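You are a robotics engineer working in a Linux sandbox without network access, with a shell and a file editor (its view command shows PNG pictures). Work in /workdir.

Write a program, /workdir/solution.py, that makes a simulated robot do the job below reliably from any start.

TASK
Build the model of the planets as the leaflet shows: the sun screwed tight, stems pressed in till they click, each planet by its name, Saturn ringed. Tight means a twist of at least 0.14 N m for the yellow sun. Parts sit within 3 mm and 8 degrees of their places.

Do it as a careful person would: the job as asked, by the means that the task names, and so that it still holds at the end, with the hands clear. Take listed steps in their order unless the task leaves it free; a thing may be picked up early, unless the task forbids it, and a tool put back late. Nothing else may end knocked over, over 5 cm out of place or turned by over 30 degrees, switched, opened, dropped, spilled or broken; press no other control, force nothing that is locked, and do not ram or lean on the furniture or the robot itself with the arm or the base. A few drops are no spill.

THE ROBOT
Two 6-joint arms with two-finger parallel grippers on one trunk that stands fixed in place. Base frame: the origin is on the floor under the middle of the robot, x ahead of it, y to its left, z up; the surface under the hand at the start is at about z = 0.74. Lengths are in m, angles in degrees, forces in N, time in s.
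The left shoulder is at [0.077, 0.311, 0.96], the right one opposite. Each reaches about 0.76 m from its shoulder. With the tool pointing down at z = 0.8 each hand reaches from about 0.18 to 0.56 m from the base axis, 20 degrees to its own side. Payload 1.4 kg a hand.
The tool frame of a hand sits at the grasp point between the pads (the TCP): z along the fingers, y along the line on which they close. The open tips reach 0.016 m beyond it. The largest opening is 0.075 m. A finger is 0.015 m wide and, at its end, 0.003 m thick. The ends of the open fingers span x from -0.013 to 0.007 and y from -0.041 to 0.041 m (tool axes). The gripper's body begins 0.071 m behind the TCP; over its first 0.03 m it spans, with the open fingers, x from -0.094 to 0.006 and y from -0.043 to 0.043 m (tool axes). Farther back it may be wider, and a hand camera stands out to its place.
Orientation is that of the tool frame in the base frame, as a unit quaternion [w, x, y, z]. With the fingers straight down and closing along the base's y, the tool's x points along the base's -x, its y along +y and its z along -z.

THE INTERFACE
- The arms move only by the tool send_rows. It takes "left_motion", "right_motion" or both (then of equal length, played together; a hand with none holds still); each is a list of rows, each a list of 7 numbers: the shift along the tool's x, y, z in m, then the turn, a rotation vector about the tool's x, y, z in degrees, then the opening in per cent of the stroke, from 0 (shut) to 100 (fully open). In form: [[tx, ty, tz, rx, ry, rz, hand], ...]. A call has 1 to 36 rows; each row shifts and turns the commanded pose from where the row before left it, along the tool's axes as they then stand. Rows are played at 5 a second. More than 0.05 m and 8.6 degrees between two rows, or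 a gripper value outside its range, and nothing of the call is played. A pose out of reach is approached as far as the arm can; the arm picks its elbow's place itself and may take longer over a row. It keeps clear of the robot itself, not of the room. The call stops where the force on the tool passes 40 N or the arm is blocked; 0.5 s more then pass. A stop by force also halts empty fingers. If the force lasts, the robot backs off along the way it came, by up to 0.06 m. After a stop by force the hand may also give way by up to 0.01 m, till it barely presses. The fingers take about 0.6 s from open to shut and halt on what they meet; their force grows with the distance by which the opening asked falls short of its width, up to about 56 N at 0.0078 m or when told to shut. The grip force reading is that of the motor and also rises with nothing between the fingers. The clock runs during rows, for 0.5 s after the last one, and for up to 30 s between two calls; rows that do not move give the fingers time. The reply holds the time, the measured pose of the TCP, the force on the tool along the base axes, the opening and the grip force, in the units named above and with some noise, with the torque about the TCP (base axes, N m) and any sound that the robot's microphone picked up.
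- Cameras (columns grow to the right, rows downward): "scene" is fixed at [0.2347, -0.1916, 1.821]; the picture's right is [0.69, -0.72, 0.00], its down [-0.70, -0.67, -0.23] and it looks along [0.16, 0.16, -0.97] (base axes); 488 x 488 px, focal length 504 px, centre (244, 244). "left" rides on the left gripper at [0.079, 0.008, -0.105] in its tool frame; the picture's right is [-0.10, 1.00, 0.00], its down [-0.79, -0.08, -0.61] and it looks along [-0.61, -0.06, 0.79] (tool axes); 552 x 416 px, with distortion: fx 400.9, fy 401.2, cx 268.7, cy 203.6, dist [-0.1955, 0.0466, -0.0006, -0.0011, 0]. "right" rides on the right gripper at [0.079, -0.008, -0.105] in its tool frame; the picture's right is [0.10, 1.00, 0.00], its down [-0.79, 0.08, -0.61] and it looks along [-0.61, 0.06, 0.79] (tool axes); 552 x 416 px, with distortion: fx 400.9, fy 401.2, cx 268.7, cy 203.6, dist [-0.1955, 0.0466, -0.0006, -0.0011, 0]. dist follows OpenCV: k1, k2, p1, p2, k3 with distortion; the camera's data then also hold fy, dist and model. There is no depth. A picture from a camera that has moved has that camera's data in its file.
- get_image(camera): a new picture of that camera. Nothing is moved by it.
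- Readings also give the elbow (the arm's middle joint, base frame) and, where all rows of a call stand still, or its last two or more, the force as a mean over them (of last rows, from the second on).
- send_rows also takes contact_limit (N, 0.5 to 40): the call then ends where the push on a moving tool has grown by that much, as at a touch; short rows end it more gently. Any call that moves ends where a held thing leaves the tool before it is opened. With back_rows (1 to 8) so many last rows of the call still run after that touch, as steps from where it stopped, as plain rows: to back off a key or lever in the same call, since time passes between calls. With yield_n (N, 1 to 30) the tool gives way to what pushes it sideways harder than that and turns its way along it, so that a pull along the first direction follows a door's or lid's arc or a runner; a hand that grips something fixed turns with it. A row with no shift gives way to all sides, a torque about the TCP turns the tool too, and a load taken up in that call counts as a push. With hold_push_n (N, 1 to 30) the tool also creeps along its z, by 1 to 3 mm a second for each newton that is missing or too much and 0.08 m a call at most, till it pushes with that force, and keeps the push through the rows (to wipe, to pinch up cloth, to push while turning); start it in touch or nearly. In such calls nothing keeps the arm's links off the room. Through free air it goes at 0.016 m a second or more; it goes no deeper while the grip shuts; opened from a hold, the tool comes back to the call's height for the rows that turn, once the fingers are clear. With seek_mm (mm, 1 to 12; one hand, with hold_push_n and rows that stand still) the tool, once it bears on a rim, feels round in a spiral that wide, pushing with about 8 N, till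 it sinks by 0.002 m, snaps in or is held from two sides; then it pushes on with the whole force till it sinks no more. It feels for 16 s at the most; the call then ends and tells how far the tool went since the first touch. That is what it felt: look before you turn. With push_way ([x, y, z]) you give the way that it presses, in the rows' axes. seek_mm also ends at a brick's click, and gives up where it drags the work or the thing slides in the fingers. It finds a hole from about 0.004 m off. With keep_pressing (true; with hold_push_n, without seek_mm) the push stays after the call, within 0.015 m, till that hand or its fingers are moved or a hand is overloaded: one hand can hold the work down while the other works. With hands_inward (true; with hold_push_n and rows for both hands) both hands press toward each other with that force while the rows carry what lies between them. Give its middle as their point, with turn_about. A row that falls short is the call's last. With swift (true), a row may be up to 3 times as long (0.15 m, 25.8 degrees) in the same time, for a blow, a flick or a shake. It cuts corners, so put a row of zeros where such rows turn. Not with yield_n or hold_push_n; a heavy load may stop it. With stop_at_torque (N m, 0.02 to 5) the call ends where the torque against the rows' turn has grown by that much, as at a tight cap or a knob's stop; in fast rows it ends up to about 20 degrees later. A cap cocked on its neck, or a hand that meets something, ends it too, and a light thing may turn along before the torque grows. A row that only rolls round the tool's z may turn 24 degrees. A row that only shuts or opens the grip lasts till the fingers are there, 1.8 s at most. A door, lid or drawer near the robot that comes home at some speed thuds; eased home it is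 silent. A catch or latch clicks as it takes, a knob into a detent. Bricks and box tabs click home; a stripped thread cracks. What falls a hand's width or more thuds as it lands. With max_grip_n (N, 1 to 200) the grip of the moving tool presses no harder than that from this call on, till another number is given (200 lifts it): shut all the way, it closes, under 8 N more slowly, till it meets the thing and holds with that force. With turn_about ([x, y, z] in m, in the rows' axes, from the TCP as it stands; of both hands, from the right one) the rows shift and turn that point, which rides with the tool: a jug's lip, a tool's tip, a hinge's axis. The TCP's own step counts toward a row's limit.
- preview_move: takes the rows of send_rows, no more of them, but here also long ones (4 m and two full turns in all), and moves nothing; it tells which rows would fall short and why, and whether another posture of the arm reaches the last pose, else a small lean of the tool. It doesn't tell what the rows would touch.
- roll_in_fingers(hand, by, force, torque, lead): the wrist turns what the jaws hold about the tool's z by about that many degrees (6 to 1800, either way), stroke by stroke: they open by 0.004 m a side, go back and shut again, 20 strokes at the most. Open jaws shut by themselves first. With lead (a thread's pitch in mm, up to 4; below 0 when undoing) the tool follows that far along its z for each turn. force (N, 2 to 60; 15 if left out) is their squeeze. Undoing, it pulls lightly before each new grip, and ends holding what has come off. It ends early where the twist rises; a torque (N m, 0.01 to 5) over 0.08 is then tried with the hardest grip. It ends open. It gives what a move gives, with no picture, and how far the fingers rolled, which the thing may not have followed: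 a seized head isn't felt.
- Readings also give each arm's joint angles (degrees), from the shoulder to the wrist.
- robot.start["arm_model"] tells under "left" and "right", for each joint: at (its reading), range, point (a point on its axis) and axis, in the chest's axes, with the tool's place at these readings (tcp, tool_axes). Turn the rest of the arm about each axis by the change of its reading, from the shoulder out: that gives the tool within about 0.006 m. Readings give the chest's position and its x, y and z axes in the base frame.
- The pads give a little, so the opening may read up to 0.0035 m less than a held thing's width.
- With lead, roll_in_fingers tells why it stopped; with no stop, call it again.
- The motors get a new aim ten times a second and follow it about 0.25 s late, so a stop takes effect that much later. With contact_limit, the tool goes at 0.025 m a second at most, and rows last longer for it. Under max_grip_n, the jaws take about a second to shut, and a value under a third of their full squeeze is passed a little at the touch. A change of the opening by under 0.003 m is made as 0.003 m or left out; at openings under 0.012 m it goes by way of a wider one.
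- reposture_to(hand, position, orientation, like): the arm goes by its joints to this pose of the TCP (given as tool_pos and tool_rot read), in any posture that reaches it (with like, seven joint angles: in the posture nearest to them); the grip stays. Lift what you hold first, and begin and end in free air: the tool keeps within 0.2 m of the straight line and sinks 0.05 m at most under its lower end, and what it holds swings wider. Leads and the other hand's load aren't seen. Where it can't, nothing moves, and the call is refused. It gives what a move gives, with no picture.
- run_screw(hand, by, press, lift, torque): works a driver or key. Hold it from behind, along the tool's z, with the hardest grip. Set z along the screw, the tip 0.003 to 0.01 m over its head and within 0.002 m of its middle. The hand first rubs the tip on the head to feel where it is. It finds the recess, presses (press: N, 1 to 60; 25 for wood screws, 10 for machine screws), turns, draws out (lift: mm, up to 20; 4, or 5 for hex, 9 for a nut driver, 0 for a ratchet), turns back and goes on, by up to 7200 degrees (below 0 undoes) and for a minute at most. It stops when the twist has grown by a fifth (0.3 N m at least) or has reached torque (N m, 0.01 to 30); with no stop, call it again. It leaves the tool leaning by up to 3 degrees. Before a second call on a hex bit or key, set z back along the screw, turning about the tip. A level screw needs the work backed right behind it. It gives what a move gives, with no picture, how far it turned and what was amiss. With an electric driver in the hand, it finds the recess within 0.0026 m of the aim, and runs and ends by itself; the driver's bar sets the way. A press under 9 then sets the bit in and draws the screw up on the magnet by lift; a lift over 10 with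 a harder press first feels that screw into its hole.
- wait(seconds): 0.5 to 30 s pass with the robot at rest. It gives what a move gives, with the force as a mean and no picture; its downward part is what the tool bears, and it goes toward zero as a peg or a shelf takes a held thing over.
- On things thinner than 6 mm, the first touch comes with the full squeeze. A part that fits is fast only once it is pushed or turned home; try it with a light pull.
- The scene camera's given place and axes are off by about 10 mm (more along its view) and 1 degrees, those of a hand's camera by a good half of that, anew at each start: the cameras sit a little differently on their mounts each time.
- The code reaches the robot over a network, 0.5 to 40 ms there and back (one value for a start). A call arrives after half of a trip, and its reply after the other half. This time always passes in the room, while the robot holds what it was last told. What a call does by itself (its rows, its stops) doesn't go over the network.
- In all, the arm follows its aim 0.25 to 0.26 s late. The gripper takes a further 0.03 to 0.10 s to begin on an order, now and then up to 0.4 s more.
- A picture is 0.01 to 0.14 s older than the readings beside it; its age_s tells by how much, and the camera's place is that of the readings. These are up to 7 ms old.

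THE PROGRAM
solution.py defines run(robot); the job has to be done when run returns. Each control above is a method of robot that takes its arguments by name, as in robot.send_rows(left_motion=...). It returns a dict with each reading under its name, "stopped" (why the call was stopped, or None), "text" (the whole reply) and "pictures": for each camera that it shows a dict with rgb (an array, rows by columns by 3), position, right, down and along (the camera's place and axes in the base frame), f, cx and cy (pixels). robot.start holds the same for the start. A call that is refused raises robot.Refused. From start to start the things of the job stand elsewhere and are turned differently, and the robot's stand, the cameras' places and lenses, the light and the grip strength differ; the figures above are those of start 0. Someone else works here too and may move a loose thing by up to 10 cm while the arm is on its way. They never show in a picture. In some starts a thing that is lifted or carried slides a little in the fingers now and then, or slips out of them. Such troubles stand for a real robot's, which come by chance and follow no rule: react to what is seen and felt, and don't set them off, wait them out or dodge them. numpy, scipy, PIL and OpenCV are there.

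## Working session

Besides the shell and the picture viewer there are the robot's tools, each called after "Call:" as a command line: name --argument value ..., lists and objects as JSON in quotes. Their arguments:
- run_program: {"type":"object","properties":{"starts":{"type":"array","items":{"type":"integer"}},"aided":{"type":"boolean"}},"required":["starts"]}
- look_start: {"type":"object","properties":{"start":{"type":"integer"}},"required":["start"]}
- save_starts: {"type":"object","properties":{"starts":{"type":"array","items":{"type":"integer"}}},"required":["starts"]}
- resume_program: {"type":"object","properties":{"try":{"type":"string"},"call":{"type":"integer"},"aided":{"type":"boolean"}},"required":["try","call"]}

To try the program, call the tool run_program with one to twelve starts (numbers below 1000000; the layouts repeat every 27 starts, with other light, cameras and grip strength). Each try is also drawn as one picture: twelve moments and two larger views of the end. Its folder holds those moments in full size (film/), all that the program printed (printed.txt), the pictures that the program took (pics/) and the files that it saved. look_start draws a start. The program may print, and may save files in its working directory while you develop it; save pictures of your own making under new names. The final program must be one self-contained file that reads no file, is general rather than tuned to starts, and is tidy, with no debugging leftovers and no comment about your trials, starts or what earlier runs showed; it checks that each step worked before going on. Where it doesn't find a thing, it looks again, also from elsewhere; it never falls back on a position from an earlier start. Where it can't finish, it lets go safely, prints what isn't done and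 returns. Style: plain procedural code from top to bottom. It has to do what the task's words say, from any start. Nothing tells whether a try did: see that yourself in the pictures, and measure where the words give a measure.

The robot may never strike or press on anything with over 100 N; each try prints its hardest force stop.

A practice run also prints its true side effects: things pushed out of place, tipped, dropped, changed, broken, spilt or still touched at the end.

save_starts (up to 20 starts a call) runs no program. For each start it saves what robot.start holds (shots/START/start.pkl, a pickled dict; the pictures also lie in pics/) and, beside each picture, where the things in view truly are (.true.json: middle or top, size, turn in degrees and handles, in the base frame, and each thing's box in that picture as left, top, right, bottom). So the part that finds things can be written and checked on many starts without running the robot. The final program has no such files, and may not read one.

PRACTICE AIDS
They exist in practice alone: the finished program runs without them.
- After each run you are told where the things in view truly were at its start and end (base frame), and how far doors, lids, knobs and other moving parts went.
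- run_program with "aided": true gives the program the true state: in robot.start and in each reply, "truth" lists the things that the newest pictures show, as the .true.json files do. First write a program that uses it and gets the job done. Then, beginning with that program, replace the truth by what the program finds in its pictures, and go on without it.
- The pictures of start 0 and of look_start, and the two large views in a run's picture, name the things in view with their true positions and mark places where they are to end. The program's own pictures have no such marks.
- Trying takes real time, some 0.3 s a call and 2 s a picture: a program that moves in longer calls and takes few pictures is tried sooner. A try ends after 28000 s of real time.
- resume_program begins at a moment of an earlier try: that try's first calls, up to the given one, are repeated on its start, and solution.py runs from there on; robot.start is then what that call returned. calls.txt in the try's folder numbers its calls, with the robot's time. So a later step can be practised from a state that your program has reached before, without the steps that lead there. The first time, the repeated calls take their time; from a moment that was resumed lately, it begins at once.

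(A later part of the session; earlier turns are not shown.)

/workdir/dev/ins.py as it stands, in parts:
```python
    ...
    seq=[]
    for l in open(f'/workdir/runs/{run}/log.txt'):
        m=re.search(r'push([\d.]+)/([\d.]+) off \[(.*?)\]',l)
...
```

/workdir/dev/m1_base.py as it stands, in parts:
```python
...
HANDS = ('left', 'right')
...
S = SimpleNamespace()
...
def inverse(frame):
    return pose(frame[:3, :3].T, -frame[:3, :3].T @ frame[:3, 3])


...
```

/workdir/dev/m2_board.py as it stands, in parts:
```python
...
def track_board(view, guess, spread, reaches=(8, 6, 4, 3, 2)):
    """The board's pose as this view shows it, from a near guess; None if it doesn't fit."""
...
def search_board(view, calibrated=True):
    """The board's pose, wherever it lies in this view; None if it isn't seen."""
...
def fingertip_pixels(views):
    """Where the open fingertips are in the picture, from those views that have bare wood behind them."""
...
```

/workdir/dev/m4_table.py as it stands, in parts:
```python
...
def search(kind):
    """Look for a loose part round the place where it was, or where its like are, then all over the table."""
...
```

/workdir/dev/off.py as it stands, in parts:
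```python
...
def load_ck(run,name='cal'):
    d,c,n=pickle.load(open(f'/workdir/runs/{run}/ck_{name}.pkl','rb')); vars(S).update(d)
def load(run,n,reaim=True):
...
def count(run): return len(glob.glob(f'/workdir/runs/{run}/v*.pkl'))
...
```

Call:
run_program --starts '[173,175,176,177,179,180]' --aided true

```text
start 173: the program ran to its end; ended at 1582 s after 1237 calls; force stops 0; side effects: none; picture: runs/050_start173/film.png
truly, at the start (base frame, m): planet board middle [0.48, 0.01, 0.77], turned -159.0 degrees; grey planet middle [0.505, -0.35, 0.754], turned -90.0 degrees; cream planet middle [0.44, -0.27, 0.757], turned -90.0 degrees; blue planet middle [0.573, -0.35, 0.757], turned -90.0 degrees; red planet middle [0.505, -0.27, 0.755], turned -90.0 degrees; orange planet middle [0.645, -0.27, 0.766], turned -90.0 degrees; planet ring middle [0.632, 0.31, 0.755], turned -90.0 degrees; beige planet middle [0.645, -0.35, 0.762], turned -90.0 degrees; teal planet middle [0.44, -0.35, 0.76], turned -90.0 degrees; purple planet middle [0.573, -0.27, 0.759], turned -90.0 degrees; short silver stem middle [0.356, 0.245, 0.746], turned 169.0 degrees; long gold stem middle [0.435, 0.3, 0.786], turned -90.0 degrees; short silver stem middle [0.48, 0.23, 0.771], turned -90.0 degrees; long gold stem middle [0.48, 0.3, 0.786], turned -90.0 degrees; short silver stem middle [0.525, 0.23, 0.771], turned -90.0 degrees; long gold stem middle [0.525, 0.3, 0.786], turned -90.0 degrees
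truly, at the end (base frame, m): planet board middle [0.386, 0.011, 0.77], turned -139.0 degrees; grey planet middle [0.418, 0.093, 0.8], turned -58.0 degrees; cream planet middle [0.456, 0.013, 0.833], turned -56.0 degrees; blue planet middle [0.378, 0.058, 0.803], turned -36.0 degrees; red planet middle [0.415, -0.023, 0.831], turned -56.0 degrees; orange planet middle [0.329, 0.014, 0.812], turned -43.0 degrees; planet ring middle [0.363, -0.069, 0.838], turned 177.0 degrees; beige planet middle [0.363, -0.069, 0.838], turned -48.0 degrees; teal planet middle [0.273, -0.036, 0.806], turned -30.0 degrees; purple planet middle [0.309, -0.117, 0.835], turned 4.0 degrees; short silver stem middle [0.273, -0.036, 0.775], turned 122.0 degrees; long gold stem middle [0.457, 0.013, 0.79], turned -127.0 degrees; short silver stem middle [0.417, 0.092, 0.775], turned -150.0 degrees; long gold stem middle [0.415, -0.023, 0.79], turned -133.0 degrees; short silver stem middle [0.378, 0.058, 0.775], turned -118.0 degrees; long gold stem middle [0.363, -0.069, 0.79], turned -141.0 degrees
The model is built.

start 175: the program ran to its end; ended at 2205 s after 1895 calls; force stops 0; side effects: none; picture: runs/050_start175/film.png
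truly, at the start (base frame, m): planet board middle [0.441, -0.134, 0.77], turned 26.0 degrees; grey planet middle [0.505, -0.45, 0.754], turned -90.0 degrees; cream planet middle [0.44, -0.37, 0.757], turned -90.0 degrees; blue planet middle [0.573, -0.45, 0.757], turned -90.0 degrees; red planet middle [0.505, -0.37, 0.755], turned -90.0 degrees; orange planet middle [0.645, -0.37, 0.766], turned -90.0 degrees; planet ring middle [0.632, 0.228, 0.755], turned -88.0 degrees; beige planet middle [0.645, -0.45, 0.762], turned -90.0 degrees; teal planet middle [0.44, -0.45, 0.76], turned -90.0 degrees; purple planet middle [0.573, -0.37, 0.759], turned -90.0 degrees; short silver stem middle [0.438, 0.139, 0.771], turned -88.0 degrees; long gold stem middle [0.435, 0.209, 0.786], turned -88.0 degrees; short silver stem middle [0.483, 0.141, 0.771], turned -88.0 degrees; long gold stem middle [0.48, 0.211, 0.786], turned -88.0 degrees; short silver stem middle [0.528, 0.143, 0.771], turned -88.0 degrees; long gold stem middle [0.525, 0.213, 0.786], turned -88.0 degrees
truly, at the end (base frame, m): planet board middle [0.371, 0.008, 0.77], turned -8.0 degrees; grey planet middle [0.288, -0.021, 0.8], turned -20.0 degrees; cream planet middle [0.323, 0.06, 0.833], turned -25.0 degrees; blue planet middle [0.34, -0.028, 0.803], turned -31.0 degrees; red planet middle [0.377, 0.052, 0.831], turned -32.0 degrees; orange planet middle [0.405, -0.038, 0.812], turned -44.0 degrees; planet ring middle [0.447, 0.043, 0.838], turned -85.0 degrees; beige planet middle [0.447, 0.043, 0.838], turned -32.0 degrees; teal planet middle [0.479, -0.048, 0.806], turned -47.0 degrees; purple planet middle [0.518, 0.032, 0.835], turned -44.0 degrees; short silver stem middle [0.288, -0.02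, 0.775], turned -148.0 degrees; long gold stem middle [0.323, 0.06, 0.79], turned -117.0 degrees; short silver stem middle [0.34, -0.028, 0.775], turned -116.0 degrees; long gold stem middle [0.378, 0.053, 0.79], turned -115.0 degrees; short silver stem middle [0.405, -0.037, 0.775], turned -117.0 degrees; long gold stem middle [0.447, 0.043, 0.79], turned -111.0 degrees
Setback: the fingers did not get down to the sun part
Setback: the fingers did not get down to the sun part
Setback: the sun did not come tight
Setback: the sun did not come tight
Setback: the fingers did not get down to the Jupiter part
The model is built.

start 176: the program ran to its end; ended at 1695 s after 1337 calls; force stops 0; side effects: none; picture: runs/050_start176/film.png
truly, at the start (base frame, m): planet board middle [0.481, 0.121, 0.77], turned -10.0 degrees; grey planet middle [0.49, -0.162, 0.754], turned -91.0 degrees; cream planet middle [0.426, -0.081, 0.757], turned -91.0 degrees; blue planet middle [0.558, -0.163, 0.757], turned -91.0 degrees; red planet middle [0.491, -0.082, 0.755], turned -91.0 degrees; orange planet middle [0.631, -0.084, 0.766], turned -91.0 degrees; planet ring middle [0.632, 0.51, 0.755], turned -90.0 degrees; beige planet middle [0.63, -0.164, 0.762], turned -91.0 degrees; teal planet middle [0.425, -0.161, 0.76], turned -91.0 degrees; purple planet middle [0.559, -0.083, 0.759], turned -91.0 degrees; short silver stem middle [0.417, 0.374, 0.746], turned -5.0 degrees; long gold stem middle [0.435, 0.5, 0.786], turned -90.0 degrees; short silver stem middle [0.48, 0.43, 0.771], turned -90.0 degrees; long gold stem middle [0.48, 0.5, 0.786], turned -90.0 degrees; short silver stem middle [0.525, 0.43, 0.771], turned -90.0 degrees; long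 gold stem middle [0.525, 0.5, 0.786], turned -90.0 degrees
truly, at the end (base frame, m): planet board middle [0.372, 0.063, 0.77], turned 22.0 degrees; grey planet middle [0.314, -0.004, 0.8], turned -79.0 degrees; cream planet middle [0.303, 0.083, 0.833], turned -64.0 degrees; blue planet middle [0.362, 0.016, 0.803], turned -58.0 degrees; red planet middle [0.354, 0.104, 0.831], turned -92.0 degrees; orange planet middle [0.423, 0.041, 0.812], turned -68.0 degrees; planet ring middle [0.418, 0.132, 0.838], turned -147.0 degrees; beige planet middle [0.419, 0.131, 0.838], turned -52.0 degrees; teal planet middle [0.493, 0.069, 0.806], turned -70.0 degrees; purple planet middle [0.486, 0.159, 0.835], turned -98.0 degrees; short silver stem middle [0.493, 0.069, 0.775], turned -171.0 degrees; long gold stem middle [0.304, 0.083, 0.79], turned -163.0 degrees; short silver stem middle [0.315, -0.004, 0.775], turned -158.0 degrees; long gold stem middle [0.354, 0.104, 0.79], turned -152.0 degrees; short silver stem middle [0.363, 0.016, 0.775], turned -150.0 degrees; long gold stem middle [0.419, 0.131, 0.79], turned -141.0 degrees
Setback: the short part was missed
The model is built.

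start 177: the program ran to its end; ended at 1783 s after 1372 calls; force stops 0; side effects: none; picture: runs/050_start177/film.png
truly, at the start (base frame, m): planet board middle [0.451, 0.116, 0.77], turned -165.0 degrees; grey planet middle [0.493, -0.17, 0.754], turned -94.0 degrees; cream planet middle [0.433, -0.086, 0.757], turned -94.0 degrees; blue planet middle [0.561, -0.174, 0.757], turned -94.0 degrees; red planet middle [0.498, -0.09, 0.755], turned -94.0 degrees; orange planet middle [0.638, -0.099, 0.766], turned -94.0 degrees; planet ring middle [0.632, 0.51, 0.755], turned -90.0 degrees; beige planet middle [0.633, -0.179, 0.762], turned -94.0 degrees; teal planet middle [0.428, -0.166, 0.76], turned -94.0 degrees; purple planet middle [0.566, -0.094, 0.759], turned -94.0 degrees; short silver stem middle [0.358, 0.415, 0.746], turned -155.0 degrees; long gold stem middle [0.435, 0.5, 0.786], turned -90.0 degrees; short silver stem middle [0.48, 0.43, 0.771], turned -90.0 degrees; long gold stem middle [0.48, 0.5, 0.786], turned -90.0 degrees; short silver stem middle [0.525, 0.43, 0.771], turned -90.0 degrees; long gold stem middle [0.525, 0.5, 0.786], turned -90.0 degrees
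truly, at the end (base frame, m): planet board middle [0.361, 0.095, 0.77], turned -158.0 degrees; grey planet middle [0.419, 0.161, 0.8], turned -38.0 degrees; cream planet middle [0.429, 0.074, 0.833], turned -69.0 degrees; blue planet middle [0.371, 0.142, 0.803], turned -32.0 degrees; red planet middle [0.378, 0.054, 0.831], turned -113.0 degrees; orange planet middle [0.309, 0.117, 0.812], turned 6.0 degrees; planet ring middle [0.312, 0.028, 0.838], turned -154.0 degrees; beige planet middle [0.313, 0.028, 0.838], turned -53.0 degrees; teal planet middle [0.24, 0.089, 0.806], turned -38.0 degrees; purple planet middle [0.246, 0.0, 0.835], turned -98.0 degrees; long gold stem middle [0.429, 0.074, 0.79], turned -149.0 degrees; short silver stem middle [0.419, 0.162, 0.775], turned -125.0 degrees; long gold stem middle [0.378, 0.054, 0.79], turned -153.0 degrees; short silver stem middle [0.37, 0.142, 0.775], turned -129.0 degrees; long gold stem middle [0.313, 0.027, 0.79], turned -158.0 degrees; short silver stem middle [0.309, 0.117, 0.775], turned -137.0 degrees
Setback: the post part is not where it was
Setback: the sun is not where it was
Setback: the fingers did not get down to the short part
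Setback: the fingers did not get down to the Jupiter part
The model is built.

start 179: the program ran to its end; ended at 775 s after 437 calls; force stops 0; side effects: sm sun is still touched; picture: runs/050_start179/film.png
truly, at the start (base frame, m): planet board middle [0.468, 0.049, 0.77], turned -161.0 degrees; cream planet middle [0.44, -0.17, 0.757], turned -90.0 degrees; blue planet middle [0.573, -0.25, 0.757], turned -90.0 degrees; red planet middle [0.505, -0.17, 0.755], turned -90.0 degrees; orange planet middle [0.645, -0.17, 0.766], turned -90.0 degrees; planet ring middle [0.632, 0.41, 0.755], turned -90.0 degrees; beige planet middle [0.645, -0.25, 0.762], turned -90.0 degrees; teal planet middle [0.44, -0.25, 0.76], turned -90.0 degrees; purple planet middle [0.573, -0.17, 0.759], turned -90.0 degrees; short silver stem middle [0.314, 0.292, 0.746], turned 72.0 degrees; long gold stem middle [0.435, 0.4, 0.786], turned -90.0 degrees; short silver stem middle [0.48, 0.33, 0.771], turned -90.0 degrees; long gold stem middle [0.48, 0.4, 0.786], turned -90.0 degrees; short silver stem middle [0.525, 0.33, 0.771], turned -90.0 degrees; long gold stem middle [0.525, 0.4, 0.786], turned -90.0 degrees; short silver stem middle [0.57, 0.33, 0.771], turned -90.0 degrees
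truly, at the end (base frame, m): planet board middle [0.402, 0.056, 0.77], turned -136.0 degrees; grey planet middle [0.505, -0.25, 0.754], turned -90.0 degrees; cream planet middle [0.44, -0.17, 0.757], turned -90.0 degrees; blue planet middle [0.573, -0.25, 0.757], turned -90.0 degrees; red planet middle [0.505, -0.17, 0.755], turned -90.0 degrees; orange planet middle [0.645, -0.17, 0.766], turned -90.0 degrees; planet ring middle [0.632, 0.41, 0.755], turned -90.0 degrees; beige planet middle [0.645, -0.25, 0.762], turned -90.0 degrees; teal planet middle [0.44, -0.25, 0.76], turned -90.0 degrees; purple planet middle [0.573, -0.17, 0.759], turned -90.0 degrees; short silver stem middle [0.314, 0.292, 0.746], turned 72.0 degrees; long gold stem middle [0.435, 0.4, 0.786], turned -90.0 degrees; short silver stem middle [0.48, 0.33, 0.771], turned -90.0 degrees; long gold stem middle [0.48, 0.4, 0.786], turned -90.0 degrees; short silver stem middle [0.525, 0.33, 0.771], turned -90.0 degrees; long gold stem middle [0.525, 0.4, 0.786], turned -90.0 degrees
Setback: the post part is not where it was
Setback: the post part is not where it was
Setback: the post part is not where it was
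Setback: the post part is not where it was
Setback: the post part is not where it was
Setback: the post part is not where it was
Setback: the sun part is not where it was
Setback: the sun part is not where it was
Setback: the sun part is not where it was
ABORT

start 180: the program ran to its end; ended at 1623 s after 1280 calls; force stops 0; side effects: none; picture: runs/050_start180/film.png
truly, at the start (base frame, m): planet board middle [0.535, 0.032, 0.77], turned -90.0 degrees; grey planet middle [0.498, -0.332, 0.754], turned -92.0 degrees; cream planet middle [0.436, -0.25, 0.757], turned -92.0 degrees; blue planet middle [0.566, -0.334, 0.757], turned -92.0 degrees; red planet middle [0.501, -0.252, 0.755], turned -92.0 degrees; orange planet middle [0.641, -0.256, 0.766], turned -92.0 degrees; planet ring middle [0.632, 0.36, 0.755], turned -90.0 degrees; beige planet middle [0.638, -0.336, 0.762], turned -92.0 degrees; teal planet middle [0.433, -0.33, 0.76], turned -92.0 degrees; purple planet middle [0.569, -0.254, 0.759], turned -92.0 degrees; short silver stem middle [0.273, 0.283, 0.746], turned 141.0 degrees; long gold stem middle [0.435, 0.35, 0.786], turned -90.0 degrees; short silver stem middle [0.48, 0.28, 0.771], turned -90.0 degrees; long gold stem middle [0.48, 0.35, 0.786], turned -90.0 degrees; long gold stem middle [0.525, 0.35, 0.786], turned -90.0 degrees; short silver stem middle [0.57, 0.28, 0.771], turned -90.0 degrees
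truly, at the end (base frame, m): planet board middle [0.35, 0.074, 0.77], turned -70.0 degrees; grey planet middle [0.285, 0.134, 0.8], turned -24.0 degrees; cream planet middle [0.373, 0.141, 0.833], turned -44.0 degrees; blue planet middle [0.303, 0.085, 0.803], turned -27.0 degrees; red planet middle [0.392, 0.089, 0.831], turned -48.0 degrees; orange planet middle [0.325, 0.023, 0.812], turned -45.0 degrees; planet ring middle [0.414, 0.024, 0.838], turned -164.0 degrees; beige planet middle [0.415, 0.024, 0.838], turned -25.0 degrees; teal planet middle [0.35, -0.048, 0.806], turned -44.0 degrees; purple planet middle [0.439, -0.045, 0.835], turned -112.0 degrees; short silver stem middle [0.35, -0.048, 0.775], turned 120.0 degrees; long gold stem middle [0.373, 0.141, 0.79], turned -125.0 degrees; short silver stem middle [0.286, 0.134, 0.775], turned -122.0 degrees; long gold stem middle [0.392, 0.089, 0.79], turned -129.0 degrees; short silver stem middle [0.303, 0.085, 0.775], turned -138.0 degrees; long gold stem middle [0.415, 0.023, 0.79], turned -136.0 degrees
Setback: the post part is not where it was
The model is built.
```

```bash
cd /workdir; cat dev/lg.sh dev/sum.sh; grep -v "^checkpoint" runs/050_start179/log.txt | cut -c1-220 | head -90
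```

```text
#!/bin/bash
# lg.sh run t0 t1 [width]: log lines between two sim times
awk -v a=$2 -v b=$3 '{ if (match($0,/^\[[0-9]+/)) t=substr($0,2,RLENGTH-1)+0; if (t>=a && t<=b) print }' /workdir/runs/$1/log.txt | grep -v -E 'nudge|^checkpoint' | sed -e "s/{'max_grip_n': \([0-9]*\)} stop: None/grip\1/" -e 's/ \[\]$//' -e "s/\['hardest press.*//" -e 's/ lead \[.*//' | cut -c1-${4:-170}
#!/bin/bash
# sum.sh runprefix: setbacks and slow steps
for r in /workdir/runs/$1*; do echo "== $(basename $r) $(tail -1 $r/printed.txt)"; grep -E "FAILED|GAVE UP|DONE|stop: [^N]|Setback: [^t]" $r/log.txt | awk '{ if ($3=="DONE") { if (($5>75 && $4!~/stock|sun|near/) || $5>400) print $1,$4,$5 } else print }' | cut -c1-${2:-150}; done
[134 c81] board [455.5 52.1 762. ] -160.3 parts post[580  97 762] long[420 404 787] long[466 404 787] long[511 406 786] long[556 406 787] short[466 334 772] short[511 334 772] short[556 334 772] sun[622 328 771] ring[619
[134 c81] DONE take_stock 134 s, wall 214
[170 c83] travel l [573.6 99. 830.3] head-21 tilt20 room18
[170 c84] v38 post/placed ok q0.67 s1.00 at[589.6 99.4 763.9] d[-0.3 0.4 0.7] lean0.5 intool[10.3 7.1 69.2]
[171 c86] v39 post/placed ok q0.64 s1.00 at[593.6 103.4 765.4] d[-0.5 0.3 0.9] lean0.5 intool[ 6.  6.4 42.9]
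[171 c86] FAILED the post part is not where it was come_to<drag_post<drag_post<bring_board_near<traced
[174 c88] l {'max_grip_n': 200} stop: None F [2.3, -1.8, -0.3] gap 0.0519 tool [581.3 99.6 803.5] tilt19.8 cmd-read [1.6 1.2 4.4] []
[177 c91] r {'max_grip_n': 200} stop: None F [2.2, -1.2, 1.4] gap 0.0749 tool [ 269.1 -460.8 951.7] tilt6.2 cmd-read [ 0.2 -1. -1. ] []
[181 c94] travel l [586.5 106. 833.1] head-20 tilt25 room29
[181 c95] v40 post/placed FAIL q0.16 s1.00 at[593.6 103.4 765.4] d[0. 0. 0.] lean0.5 intool[19.4 -0.1 62.7]
[181 c95] FAILED the post part is not where it was come_to<drag_post<drag_post<bring_board_near<traced
[185 c97] l {'max_grip_n': 200} stop: None F [3.6, -0.6, 0.9] gap 0.0519 tool [583.2 104.6 827.5] tilt24.3 cmd-read [2.4 2.1 3. ] []
[189 c100] r {'max_grip_n': 200} stop: None F [2.0, -1.2, 1.2] gap 0.0749 tool [ 268.5 -458.9 953.5] tilt7.0 cmd-read [ 0.1 -0.8 -0.8] []
[271 c154] board [455.  52.2 761.3] -160.3 parts post[579  97 761] long[420 404 787] long[466 404 787] long[511 406 787] long[557 407 787] short[466 334 772] short[510 335 773] short[556 335 772] sun[621 328 771] ring[61
[300 c155] travel l [573.2 99. 829.8] head-21 tilt20 room16
[300 c156] v64 post/placed ok q0.67 s1.00 at[591.5 100.7 764.7] d[-0.5 0.3 0.8] lean0.7 intool[ 9.3 8.1 68.5]
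[304 c161] v65 post/placed ok q0.63 s1.00 at[594.4 104.7 766.1] d[-0.4 0.2 0.7] lean0.3 intool[ 5.8 4. 41.1]
[304 c161] FAILED the post part is not where it was come_to<drag_post<drag_post<bring_board_near<persist
[306 c163] l {'max_grip_n': 200} stop: None F [4.4, -0.9, 0.2] gap 0.0519 tool [587.3 102.2 807.8] tilt20.1 cmd-read [-2.  2.1 -1.2] []
[309 c166] r {'max_grip_n': 200} stop: None F [-0.1, -0.1, -0.9] gap 0.0749 tool [ 270.4 -460.1 955.4] tilt5.9 cmd-read [ 0.5 0. -2. ] []
[313 c169] travel l [587.4 107.3 833.8] head-20 tilt25 room29
[313 c170] v66 post/placed FAIL q0.22 s1.00 at[594.4 104.7 766.1] d[0. 0. 0.] lean0.3 intool[18.5 -0.7 61.3]
[313 c170] FAILED the post part is not where it was come_to<drag_post<drag_post<bring_board_near<traced
[317 c172] l {'max_grip_n': 200} stop: None F [-3.7, 2.2, 1.0] gap 0.0519 tool [588.3 106.5 831.8] tilt24.6 cmd-read [-1.8 1.7 -2.4] []
[321 c175] r {'max_grip_n': 200} stop: None F [0.1, -0.3, -0.7] gap 0.0749 tool [ 270.3 -459.4 959.3] tilt6.8 cmd-read [ 0. -0.1 -1.6] []
[402 c228] board [455.4 51.7 761.6] -160.4 parts post[580  96 762] long[421 404 787] long[466 404 787] long[511 404 788] long[557 406 787] short[466 334 772] short[511 334 772] short[556 334 772] sun[622 328 771] ring[62
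[438 c229] travel l [573.6 98.5 830.2] head-21 tilt20 room19
[438 c230] v90 post/placed ok q0.73 s1.00 at[589.  98.9 763.6] d[-0.5 0.3 0.9] lean0.6 intool[ 8.  6.2 71.3]
[440 c233] v91 post/placed ok q0.67 s1.00 at[593. 104. 764.7] d[-0.4 0.3 0.7] lean0.4 intool[ 6.9 6.5 42.8]
[440 c233] FAILED the post part is not where it was come_to<drag_post<drag_post<bring_board_near<persist
[442 c235] l {'max_grip_n': 200} stop: None F [-1.4, -0.1, -0.7] gap 0.0519 tool [582.9 99. 809.5] tilt20.2 cmd-read [ 0.2 1.8 -2.3] []
[446 c238] r {'max_grip_n': 200} stop: None F [1.8, -0.8, 1.1] gap 0.0749 tool [ 275. -459.5 951.1] tilt5.9 cmd-read [-1.4 -0.3 -0.7] []
[450 c241] travel l [586. 106.5 832.4] head-20 tilt25 room29
[450 c242] v92 post/placed FAIL q0.13 s1.00 at[593. 104. 764.7] d[0. 0. 0.] lean0.4 intool[21.  0.1 61.7]
[450 c242] FAILED the post part is not where it was come_to<drag_post<drag_post<bring_board_near<traced
[454 c244] l {'max_grip_n': 200} stop: None F [2.0, 0.2, 0.5] gap 0.0519 tool [584.4 103.9 826.5] tilt24.5 cmd-read [2.1 2.4 3.1] []
[458 c247] r {'max_grip_n': 200} stop: None F [0.2, 0.8, -1.2] gap 0.0749 tool [ 275.1 -459.4 951. ] tilt5.9 cmd-read [0. 0. 0.] []
[537 c297] board [455.1 52.2 761.6] -160.3 parts post[579  97 762] long[420 404 787] long[466 404 787] long[511 406 786] long[556 406 787] short[466 334 773] short[511 335 773] short[557 335 772] sun[623 328 771] ring[61
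[572 c298] travel l [573.3 99. 830. ] head-21 tilt20 room22
[572 c299] v116 post/placed ok q0.69 s1.00 at[586.5 96.5 763.1] d[-0.5 0.2 0.7] lean0.5 intool[ 6.2 1.2 69.6]
[575 c303] v117 post/placed ok q0.67 s1.00 at[591.1 101.3 765. ] d[-0.4 0.5 0.8] lean0.4 intool[ 5.4 7.3 42.4]
[580 c308] l {'max_grip_n': 200} stop: None F [-4.0, 0.9, 0.0] gap 0.0137 tool [586.9 103.9 799.5] tilt20.4 cmd-read [-2.3 2.5 -1.8] []
[586 c313] l {'max_grip_n': 200} stop: None F [-2.9, 1.0, 0.2] gap 0.0394 tool [587.4 154.7 797.7] tilt19.6 cmd-read [-2.9 2.6 -0.9] []
[590 c316] DRAG [ 0. 45.] got [ 4.2 55.1] turn plan 7.7 got 10.0 awk 34.7
[594 c318] travel l [577.2 153.5 830.3] head-16 tilt20 room30
[594 c319] v119 post/placed ok q0.72 s1.00 at[587.7 151.9 762.1] d[-0.6 0.2 0.9] lean0.7 intool[11. -0.5 65.6]
[596 c323] v120 post/placed ok q0.69 s1.00 at[587.4 151.8 761.8] d[-0.6 0.2 0.8] lean0.5 intool[10. -0.6 43.6]
[601 c328] l {'max_grip_n': 200} stop: None F [-5.6, 2.9, 0.8] gap 0.0137 tool [579. 154.3 788.6] tilt19.6 cmd-read [ 2.9 -1.2 2.7] []
[608 c333] l {'max_grip_n': 200} stop: None F [2.7, 0.3, 0.0] gap 0.0398 tool [491.8 191. 787.4] tilt22.7 cmd-read [-1.5 -1.5 0.3] []
[612 c336] DRAG [-83.1 34.4] got [-85.8 40.3] turn plan 14.1 got 16.5 awk 11.8
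[616 c338] travel l [492.2 193.4 830.2] head-14 tilt15 room50
[616 c339] v122 post/placed ok q0.74 s1.00 at[500.5 193.6 760.7] d[-0.5 0.2 0.8] lean0.7 intool[ 6.4 2.2 67.5]
[618 c342] v123 post/placed ok q0.70 s1.00 at[500.5 193.5 760.7] d[-0.8 -0.  0.9] lean0.6 intool[ 5.6 0.2 43.3]
[623 c347] l {'max_grip_n': 200} stop: None F [0.8, -0.6, 0.3] gap 0.0137 tool [496. 194.8 790.1] tilt15.0 cmd-read [ 1.1 -0.5 1.5] []
[629 c352] l {'max_grip_n': 200} stop: None F [-0.2, 0.1, -0.2] gap 0.0398 tool [479. 151.7 788.3] tilt17.1 cmd-read [ 0. -2.4 1.4] []
[633 c355] DRAG [-17.2 -41.6] got [-14.3 -40.5] turn plan -3.2 got -1.5 awk 5.4
[633 c355] DONE bring_board_near 499 s, wall 728
[639 c357] travel l [613.3 327.4 823.8] head3 tilt20 room20
[639 c358] v125 sun/loose FAIL q0.35 s0.42 at[623.1 327.9 770.7] d[0. 0. 0.] lean0.0 intool[ 5.9 -0.7 51.2]
[639 c358] FAILED the sun part is not where it was come_to<take<take<fetch<set_sun
[641 c360] l {'max_grip_n': 200} stop: None F [4.9, 1.0, -0.5] gap 0.0749 tool [607.8 325.5 819.3] tilt19.2 cmd-read [3.5 2.6 1.7] []
[645 c363] r {'max_grip_n': 200} stop: None F [-1.2, 0.6, -0.7] gap 0.0749 tool [ 272.4 -462.6 948.2] tilt4.7 cmd-read [0.1 0.3 0.1] []
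[652 c369] travel l [613.4 330.6 825.4] head3 tilt20 room17
[652 c370] v127 sun/loose ok q1.00 s1.00 at[629.7 337. 778. ] d[-8.3 5.5 -3. ] lean0.0 intool[ 1.6 6. 51.9]
[656 c375] v128 sun/loose ok q1.00 s0.40 at[634.1 342.7 779. ] d[-4.7 5.5 0.6] lean0.0 intool[-7.9 6.3 16.8]
[656 c375] FAILED the sun part is not where it was come_to<take<take<fetch<set_sun
[658 c377] l {'max_grip_n': 200} stop: None F [4.7, -0.1, -0.5] gap 0.0749 tool [621.3 335.4 790.8] tilt19.1 cmd-read [0.2 0.4 1.5] []
[661 c380] r {'max_grip_n': 200} stop: None F [-0.5, 0.5, -0.9] gap 0.0749 tool [ 272.4 -462.6 948.2] tilt4.7 cmd-read [0. 0. 0.] []
[739 c431] board [389.4 59. 761.5] -135.3 parts post[483 152 762] long[421 405 786] long[465 404 787] long[511 406 786] long[556 406 787] short[466 334 772] short[511 334 773] short[557 335 772] sun[622 328 771] ring[618
[772 c433] travel l [617.4 327.5 823.9] head3 tilt20 room13
[772 c434] v152 sun/loose FAIL q0.33 s0.38 at[622.3 327.8 770.8] d[0. 0. 0.] lean0.0 intool[13.5 1.8 50.8]
[775 c437] v153 sun/loose FAIL q0.52 s0.44 at[622.3 327.8 770.8] d[0. 0. 0.] lean0.0 intool[ 3.1 -0.7 24.3]
[775 c437] FAILED the sun part is not where it was come_to<take<take<fetch<set_sun
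```

```bash
cd /workdir; cat dev/ov.py dev/off.py
```

```text
# ov.py cols zoom run:n ... : views with the believed parts drawn in (as pickled with the view)
exec(open('/workdir/dev/off.py').read())
cols,z=int(sys.argv[1]),float(sys.argv[2]); ims=[]
for a in sys.argv[3:]:
    if ':' in a: run,a=a.split(':')
    d=pickle.load(open(f'/workdir/runs/{run}/v{int(a):03d}.pkl','rb')); vars(S).update(d['extra']); S.board=d['board']
    v=load(run,int(a),False); im=canvas(v,z)
    for p in getattr(S,'parts',[]):
        if p.state=='held': continue
        eye=place(inverse(p.frame),v.camera[:3,3])
        if place(inverse(v.camera),p.frame[:3,3])[2]>0.03: dots(im,v,place(p.frame,contours(p.shape,eye,16)[0]),z=z)
    pts=place(S.board,board_lines(np.zeros(3))[0][::3]); dots(im,v,pts[place(inverse(v.camera),pts)[:,2]>0.05],(0,255,0),z=z)
    im=im[::-1,::-1].copy(); cv2.putText(im,f"{run[4:]} {a} {d['hand'][0]} {d['who'][:30]}",(3,14),0,0.45,(0,0,255),1); ims.append(im)
sheet(ims,cols,flip=False)
# offline helper: exec all modules, load views
import glob,pickle,json,os,sys,time
for f in sorted(glob.glob('/workdir/dev/m[1-9]*.py')): exec(compile(open(f).read(),f,'exec'))
np.set_printoptions(precision=4,suppress=True,linewidth=200)
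class _Fake:
    def get_image(s,camera): return {'pictures':{camera:s.p}}
def load_ck(run,name='cal'):
    d,c,n=pickle.load(open(f'/workdir/runs/{run}/ck_{name}.pkl','rb')); vars(S).update(d)
def load(run,n,reaim=True):
    d=pickle.load(open(f'/workdir/runs/{run}/v{n:03d}.pkl','rb'))
    S.robot=_Fake(); S.robot.p=dict(rgb=d['rgb8'],f=d['focal'][0],fy=d['focal'][1],cx=d['centre'][0]+.5,cy=d['centre'][1]+.5,dist=d['dist'])
    h=d['hand']; old=getattr(S,'reply',None)
    v=rotvec(d['read'][:3,:3]) if np.trace(d['read'][:3,:3])>-0.99 else cv2.Rodrigues(d['read'][:3,:3])[0].ravel(); a=norm(v)
    S.reply={h+'_tool_rot':[np.cos(a/2),*(np.sin(a/2)*v/a)],h+'_tool_pos':d['read'][:3,3],h+'_finger_gap':d['gap']}
    view=look(h); view.read=d['read']
    if reaim: aim(view)
    else: view.tool,view.camera=d['tool'],d['camera']
    view.d=d; view.n=n
    return view
def count(run): return len(glob.glob(f'/workdir/runs/{run}/v*.pkl'))
def canvas(view,z=2): return cv2.resize(view.d['rgb8'][...,::-1].copy(),None,fx=z,fy=z,interpolation=cv2.INTER_CUBIC)
def dots(im,view,pts,col=(0,0,255),z=2,r=1):
    for p in project(view,np.asarray(pts).reshape(-1,3)): cv2.circle(im,tuple(int(v) for v in ((p+.5)*z-.5)*16),r*12,col,-1,cv2.LINE_AA,4)
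def sheet(ims,cols,path='/workdir/tmp/a.png',flip=True):
    ims=[i[::-1,::-1] if flip else i for i in ims]
    while len(ims)%cols: ims.append(np.zeros_like(ims[0]))
    cv2.imwrite(path,np.vstack([np.hstack(ims[i:i+cols]) for i in range(0,len(ims),cols)]))
def truth(start):
    th={}
    for f in glob.glob(f'/workdir/shots/{start%27}/pics/*.true.json'):
        for t in json.load(open(f))['things']: th[(t['name'],tuple(t['centre']))]=t
    return list(th.values())
RUNS=['009_start3','009_start14','010_start5','010_start16','010_start20','010_start26','010_start13']

def load_old(run):
    "checkpoints made with the older gauge: lift by 4 mm; returns all views"
    load_ck(run)
    for h in HANDS: S.errors[h][8]+=0.004
    S.board=flattened(S.board); S.cast={}; S.parts=[]; S.tray=None
    S.bare,S.low=np.zeros(GRID.shape[:2],bool),np.zeros(GRID.shape[:2],bool)
    vs=[load(run,n) for n in range(1,count(run)+1)]
    for h in HANDS: learn_cast(h,[v for v in vs if v.hand==h][1:9])
    return vs
def showmap(H):
    im=cv2.applyColorMap(np.uint8(np.clip((H-0.738)/0.06,0,1)**.6*255),cv2.COLORMAP_TURBO); return im[::-1,::-1].copy()
```

```bash
cd /workdir
cat > dev/cs.py <<'E'
# cs.py runs...: collect board sightings (before the first drag) -> tmp/cs_<run>.pkl
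exec(open('/workdir/dev/off.py').read())
import re
for run in sys.argv[1:]:
    load_ck(run,'take_stock'); board=S.board.copy(); out=[]; tips={}
    log=open(f'/workdir/runs/{run}/log.txt').read()
    m=re.search(r'\[(\d+) c(\d+)\] [lr] [^\n]*gap 0.0(1|5)[34]',log); last=int(m.group(2)) if m else 1e9
    vs=[]
    for n in range(1,count(run)+1):
        v=load(run,n)
        if v.d['call']>last: break
        if n<40: vs.append(v)
        b=track_board(v,board,np.repeat([0.02,0.008],3),(12,10,8,6,4,3,2))
        if b is None and ('come_to' in v.d['who'] or 'calib' in v.d['who']): b=search_board(v)
        if b is not None: out.append((n,v.hand,v.read,inverse(v.camera)@b,v.d['who'],v.d['call']))
    for h in HANDS:
        hv=[v for v in vs if v.hand==h and v.gap>0.07]; px=fingertip_pixels(hv); v=hv[0]
        tips[h]=(SimpleNamespace(gap=v.gap,dist=v.dist,focal=v.focal,centre=v.centre),px)
    tr=[t for t in vs[2].d['truth'] or [] if 'board' in t['name']]
    pickle.dump(dict(out=out,tips=tips,mount=S.mount,errors=S.errors,board=board,truth=tr),open(f'/workdir/tmp/cs_{run}.pkl','wb')); print(run,len(out))
E
time python3 dev/cs.py 050_start179 050_start177 050_start180 049_start171; head -c 1500 runs/050_start179/calls.txt
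```

```text
050_start179 60
050_start177 27
050_start180 27
049_start171 27
1 2.4 s send_rows
2 8.3 s send_rows
3 8.3 s get_image
4 12.4 s send_rows
5 12.4 s get_image
6 15.7 s send_rows
7 15.7 s get_image
8 19.4 s send_rows
9 19.5 s get_image
10 22.8 s send_rows
11 22.8 s get_image
12 26.7 s send_rows
13 26.7 s get_image
14 29.9 s send_rows
15 29.9 s get_image
16 34.4 s send_rows
17 34.4 s get_image
18 37.3 s send_rows
19 38.0 s send_rows
20 38.0 s get_image
21 41.4 s send_rows
22 42.2 s send_rows
23 42.2 s get_image
24 45.8 s send_rows
25 46.5 s send_rows
26 46.5 s get_image
27 48.7 s send_rows
28 48.8 s get_image
29 51.3 s send_rows
30 51.4 s get_image
31 54.1 s send_rows
32 54.2 s get_image
33 56.2 s send_rows
34 56.2 s get_image
35 58.6 s send_rows
36 59.3 s send_rows
37 59.3 s get_image
38 61.7 s send_rows
39 62.5 s send_rows
40 62.5 s get_image
41 65.8 s send_rows
42 71.4 s send_rows
43 71.4 s get_image
44 75.8 s send_rows
45 75.8 s get_image
46 79.2 s send_rows
47 79.2 s get_image
48 83.2 s send_rows
49 83.2 s get_image
50 86.9 s send_rows
51 87.0 s get_image
52 90.8 s send_rows
53 90.8 s get_image
54 93.8 s send_rows
55 93.9 s get_image
56 98.3 s send_rows
57 98.3 s get_image
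58 101.6 s send_rows
59 101.6 s get_image
60 105.0 s send_rows
61 105.0 s get_image
62 108.6 s send_rows
63 108.6 s get_image
64 110.8 s send_rows
65 110.8 s get_image
66 113.4 s send_rows
67 113.5 s get_image
68 116.2 s send_rows
69 116.3 s get_image
70 118.2 s send_rows
71 118.3 s get_image
72 120.7 s send_rows
73 120.7 s get_image
74 123.1 s send_rows
75 123.1 s get_
real	0m34.250s
user	0m32.848s
sys	0m0.980s
```

```bash
cd /workdir; python3 dev/ov.py 3 1 050_start179:38 39 40 125 127 128
```

```text
(no output)
```

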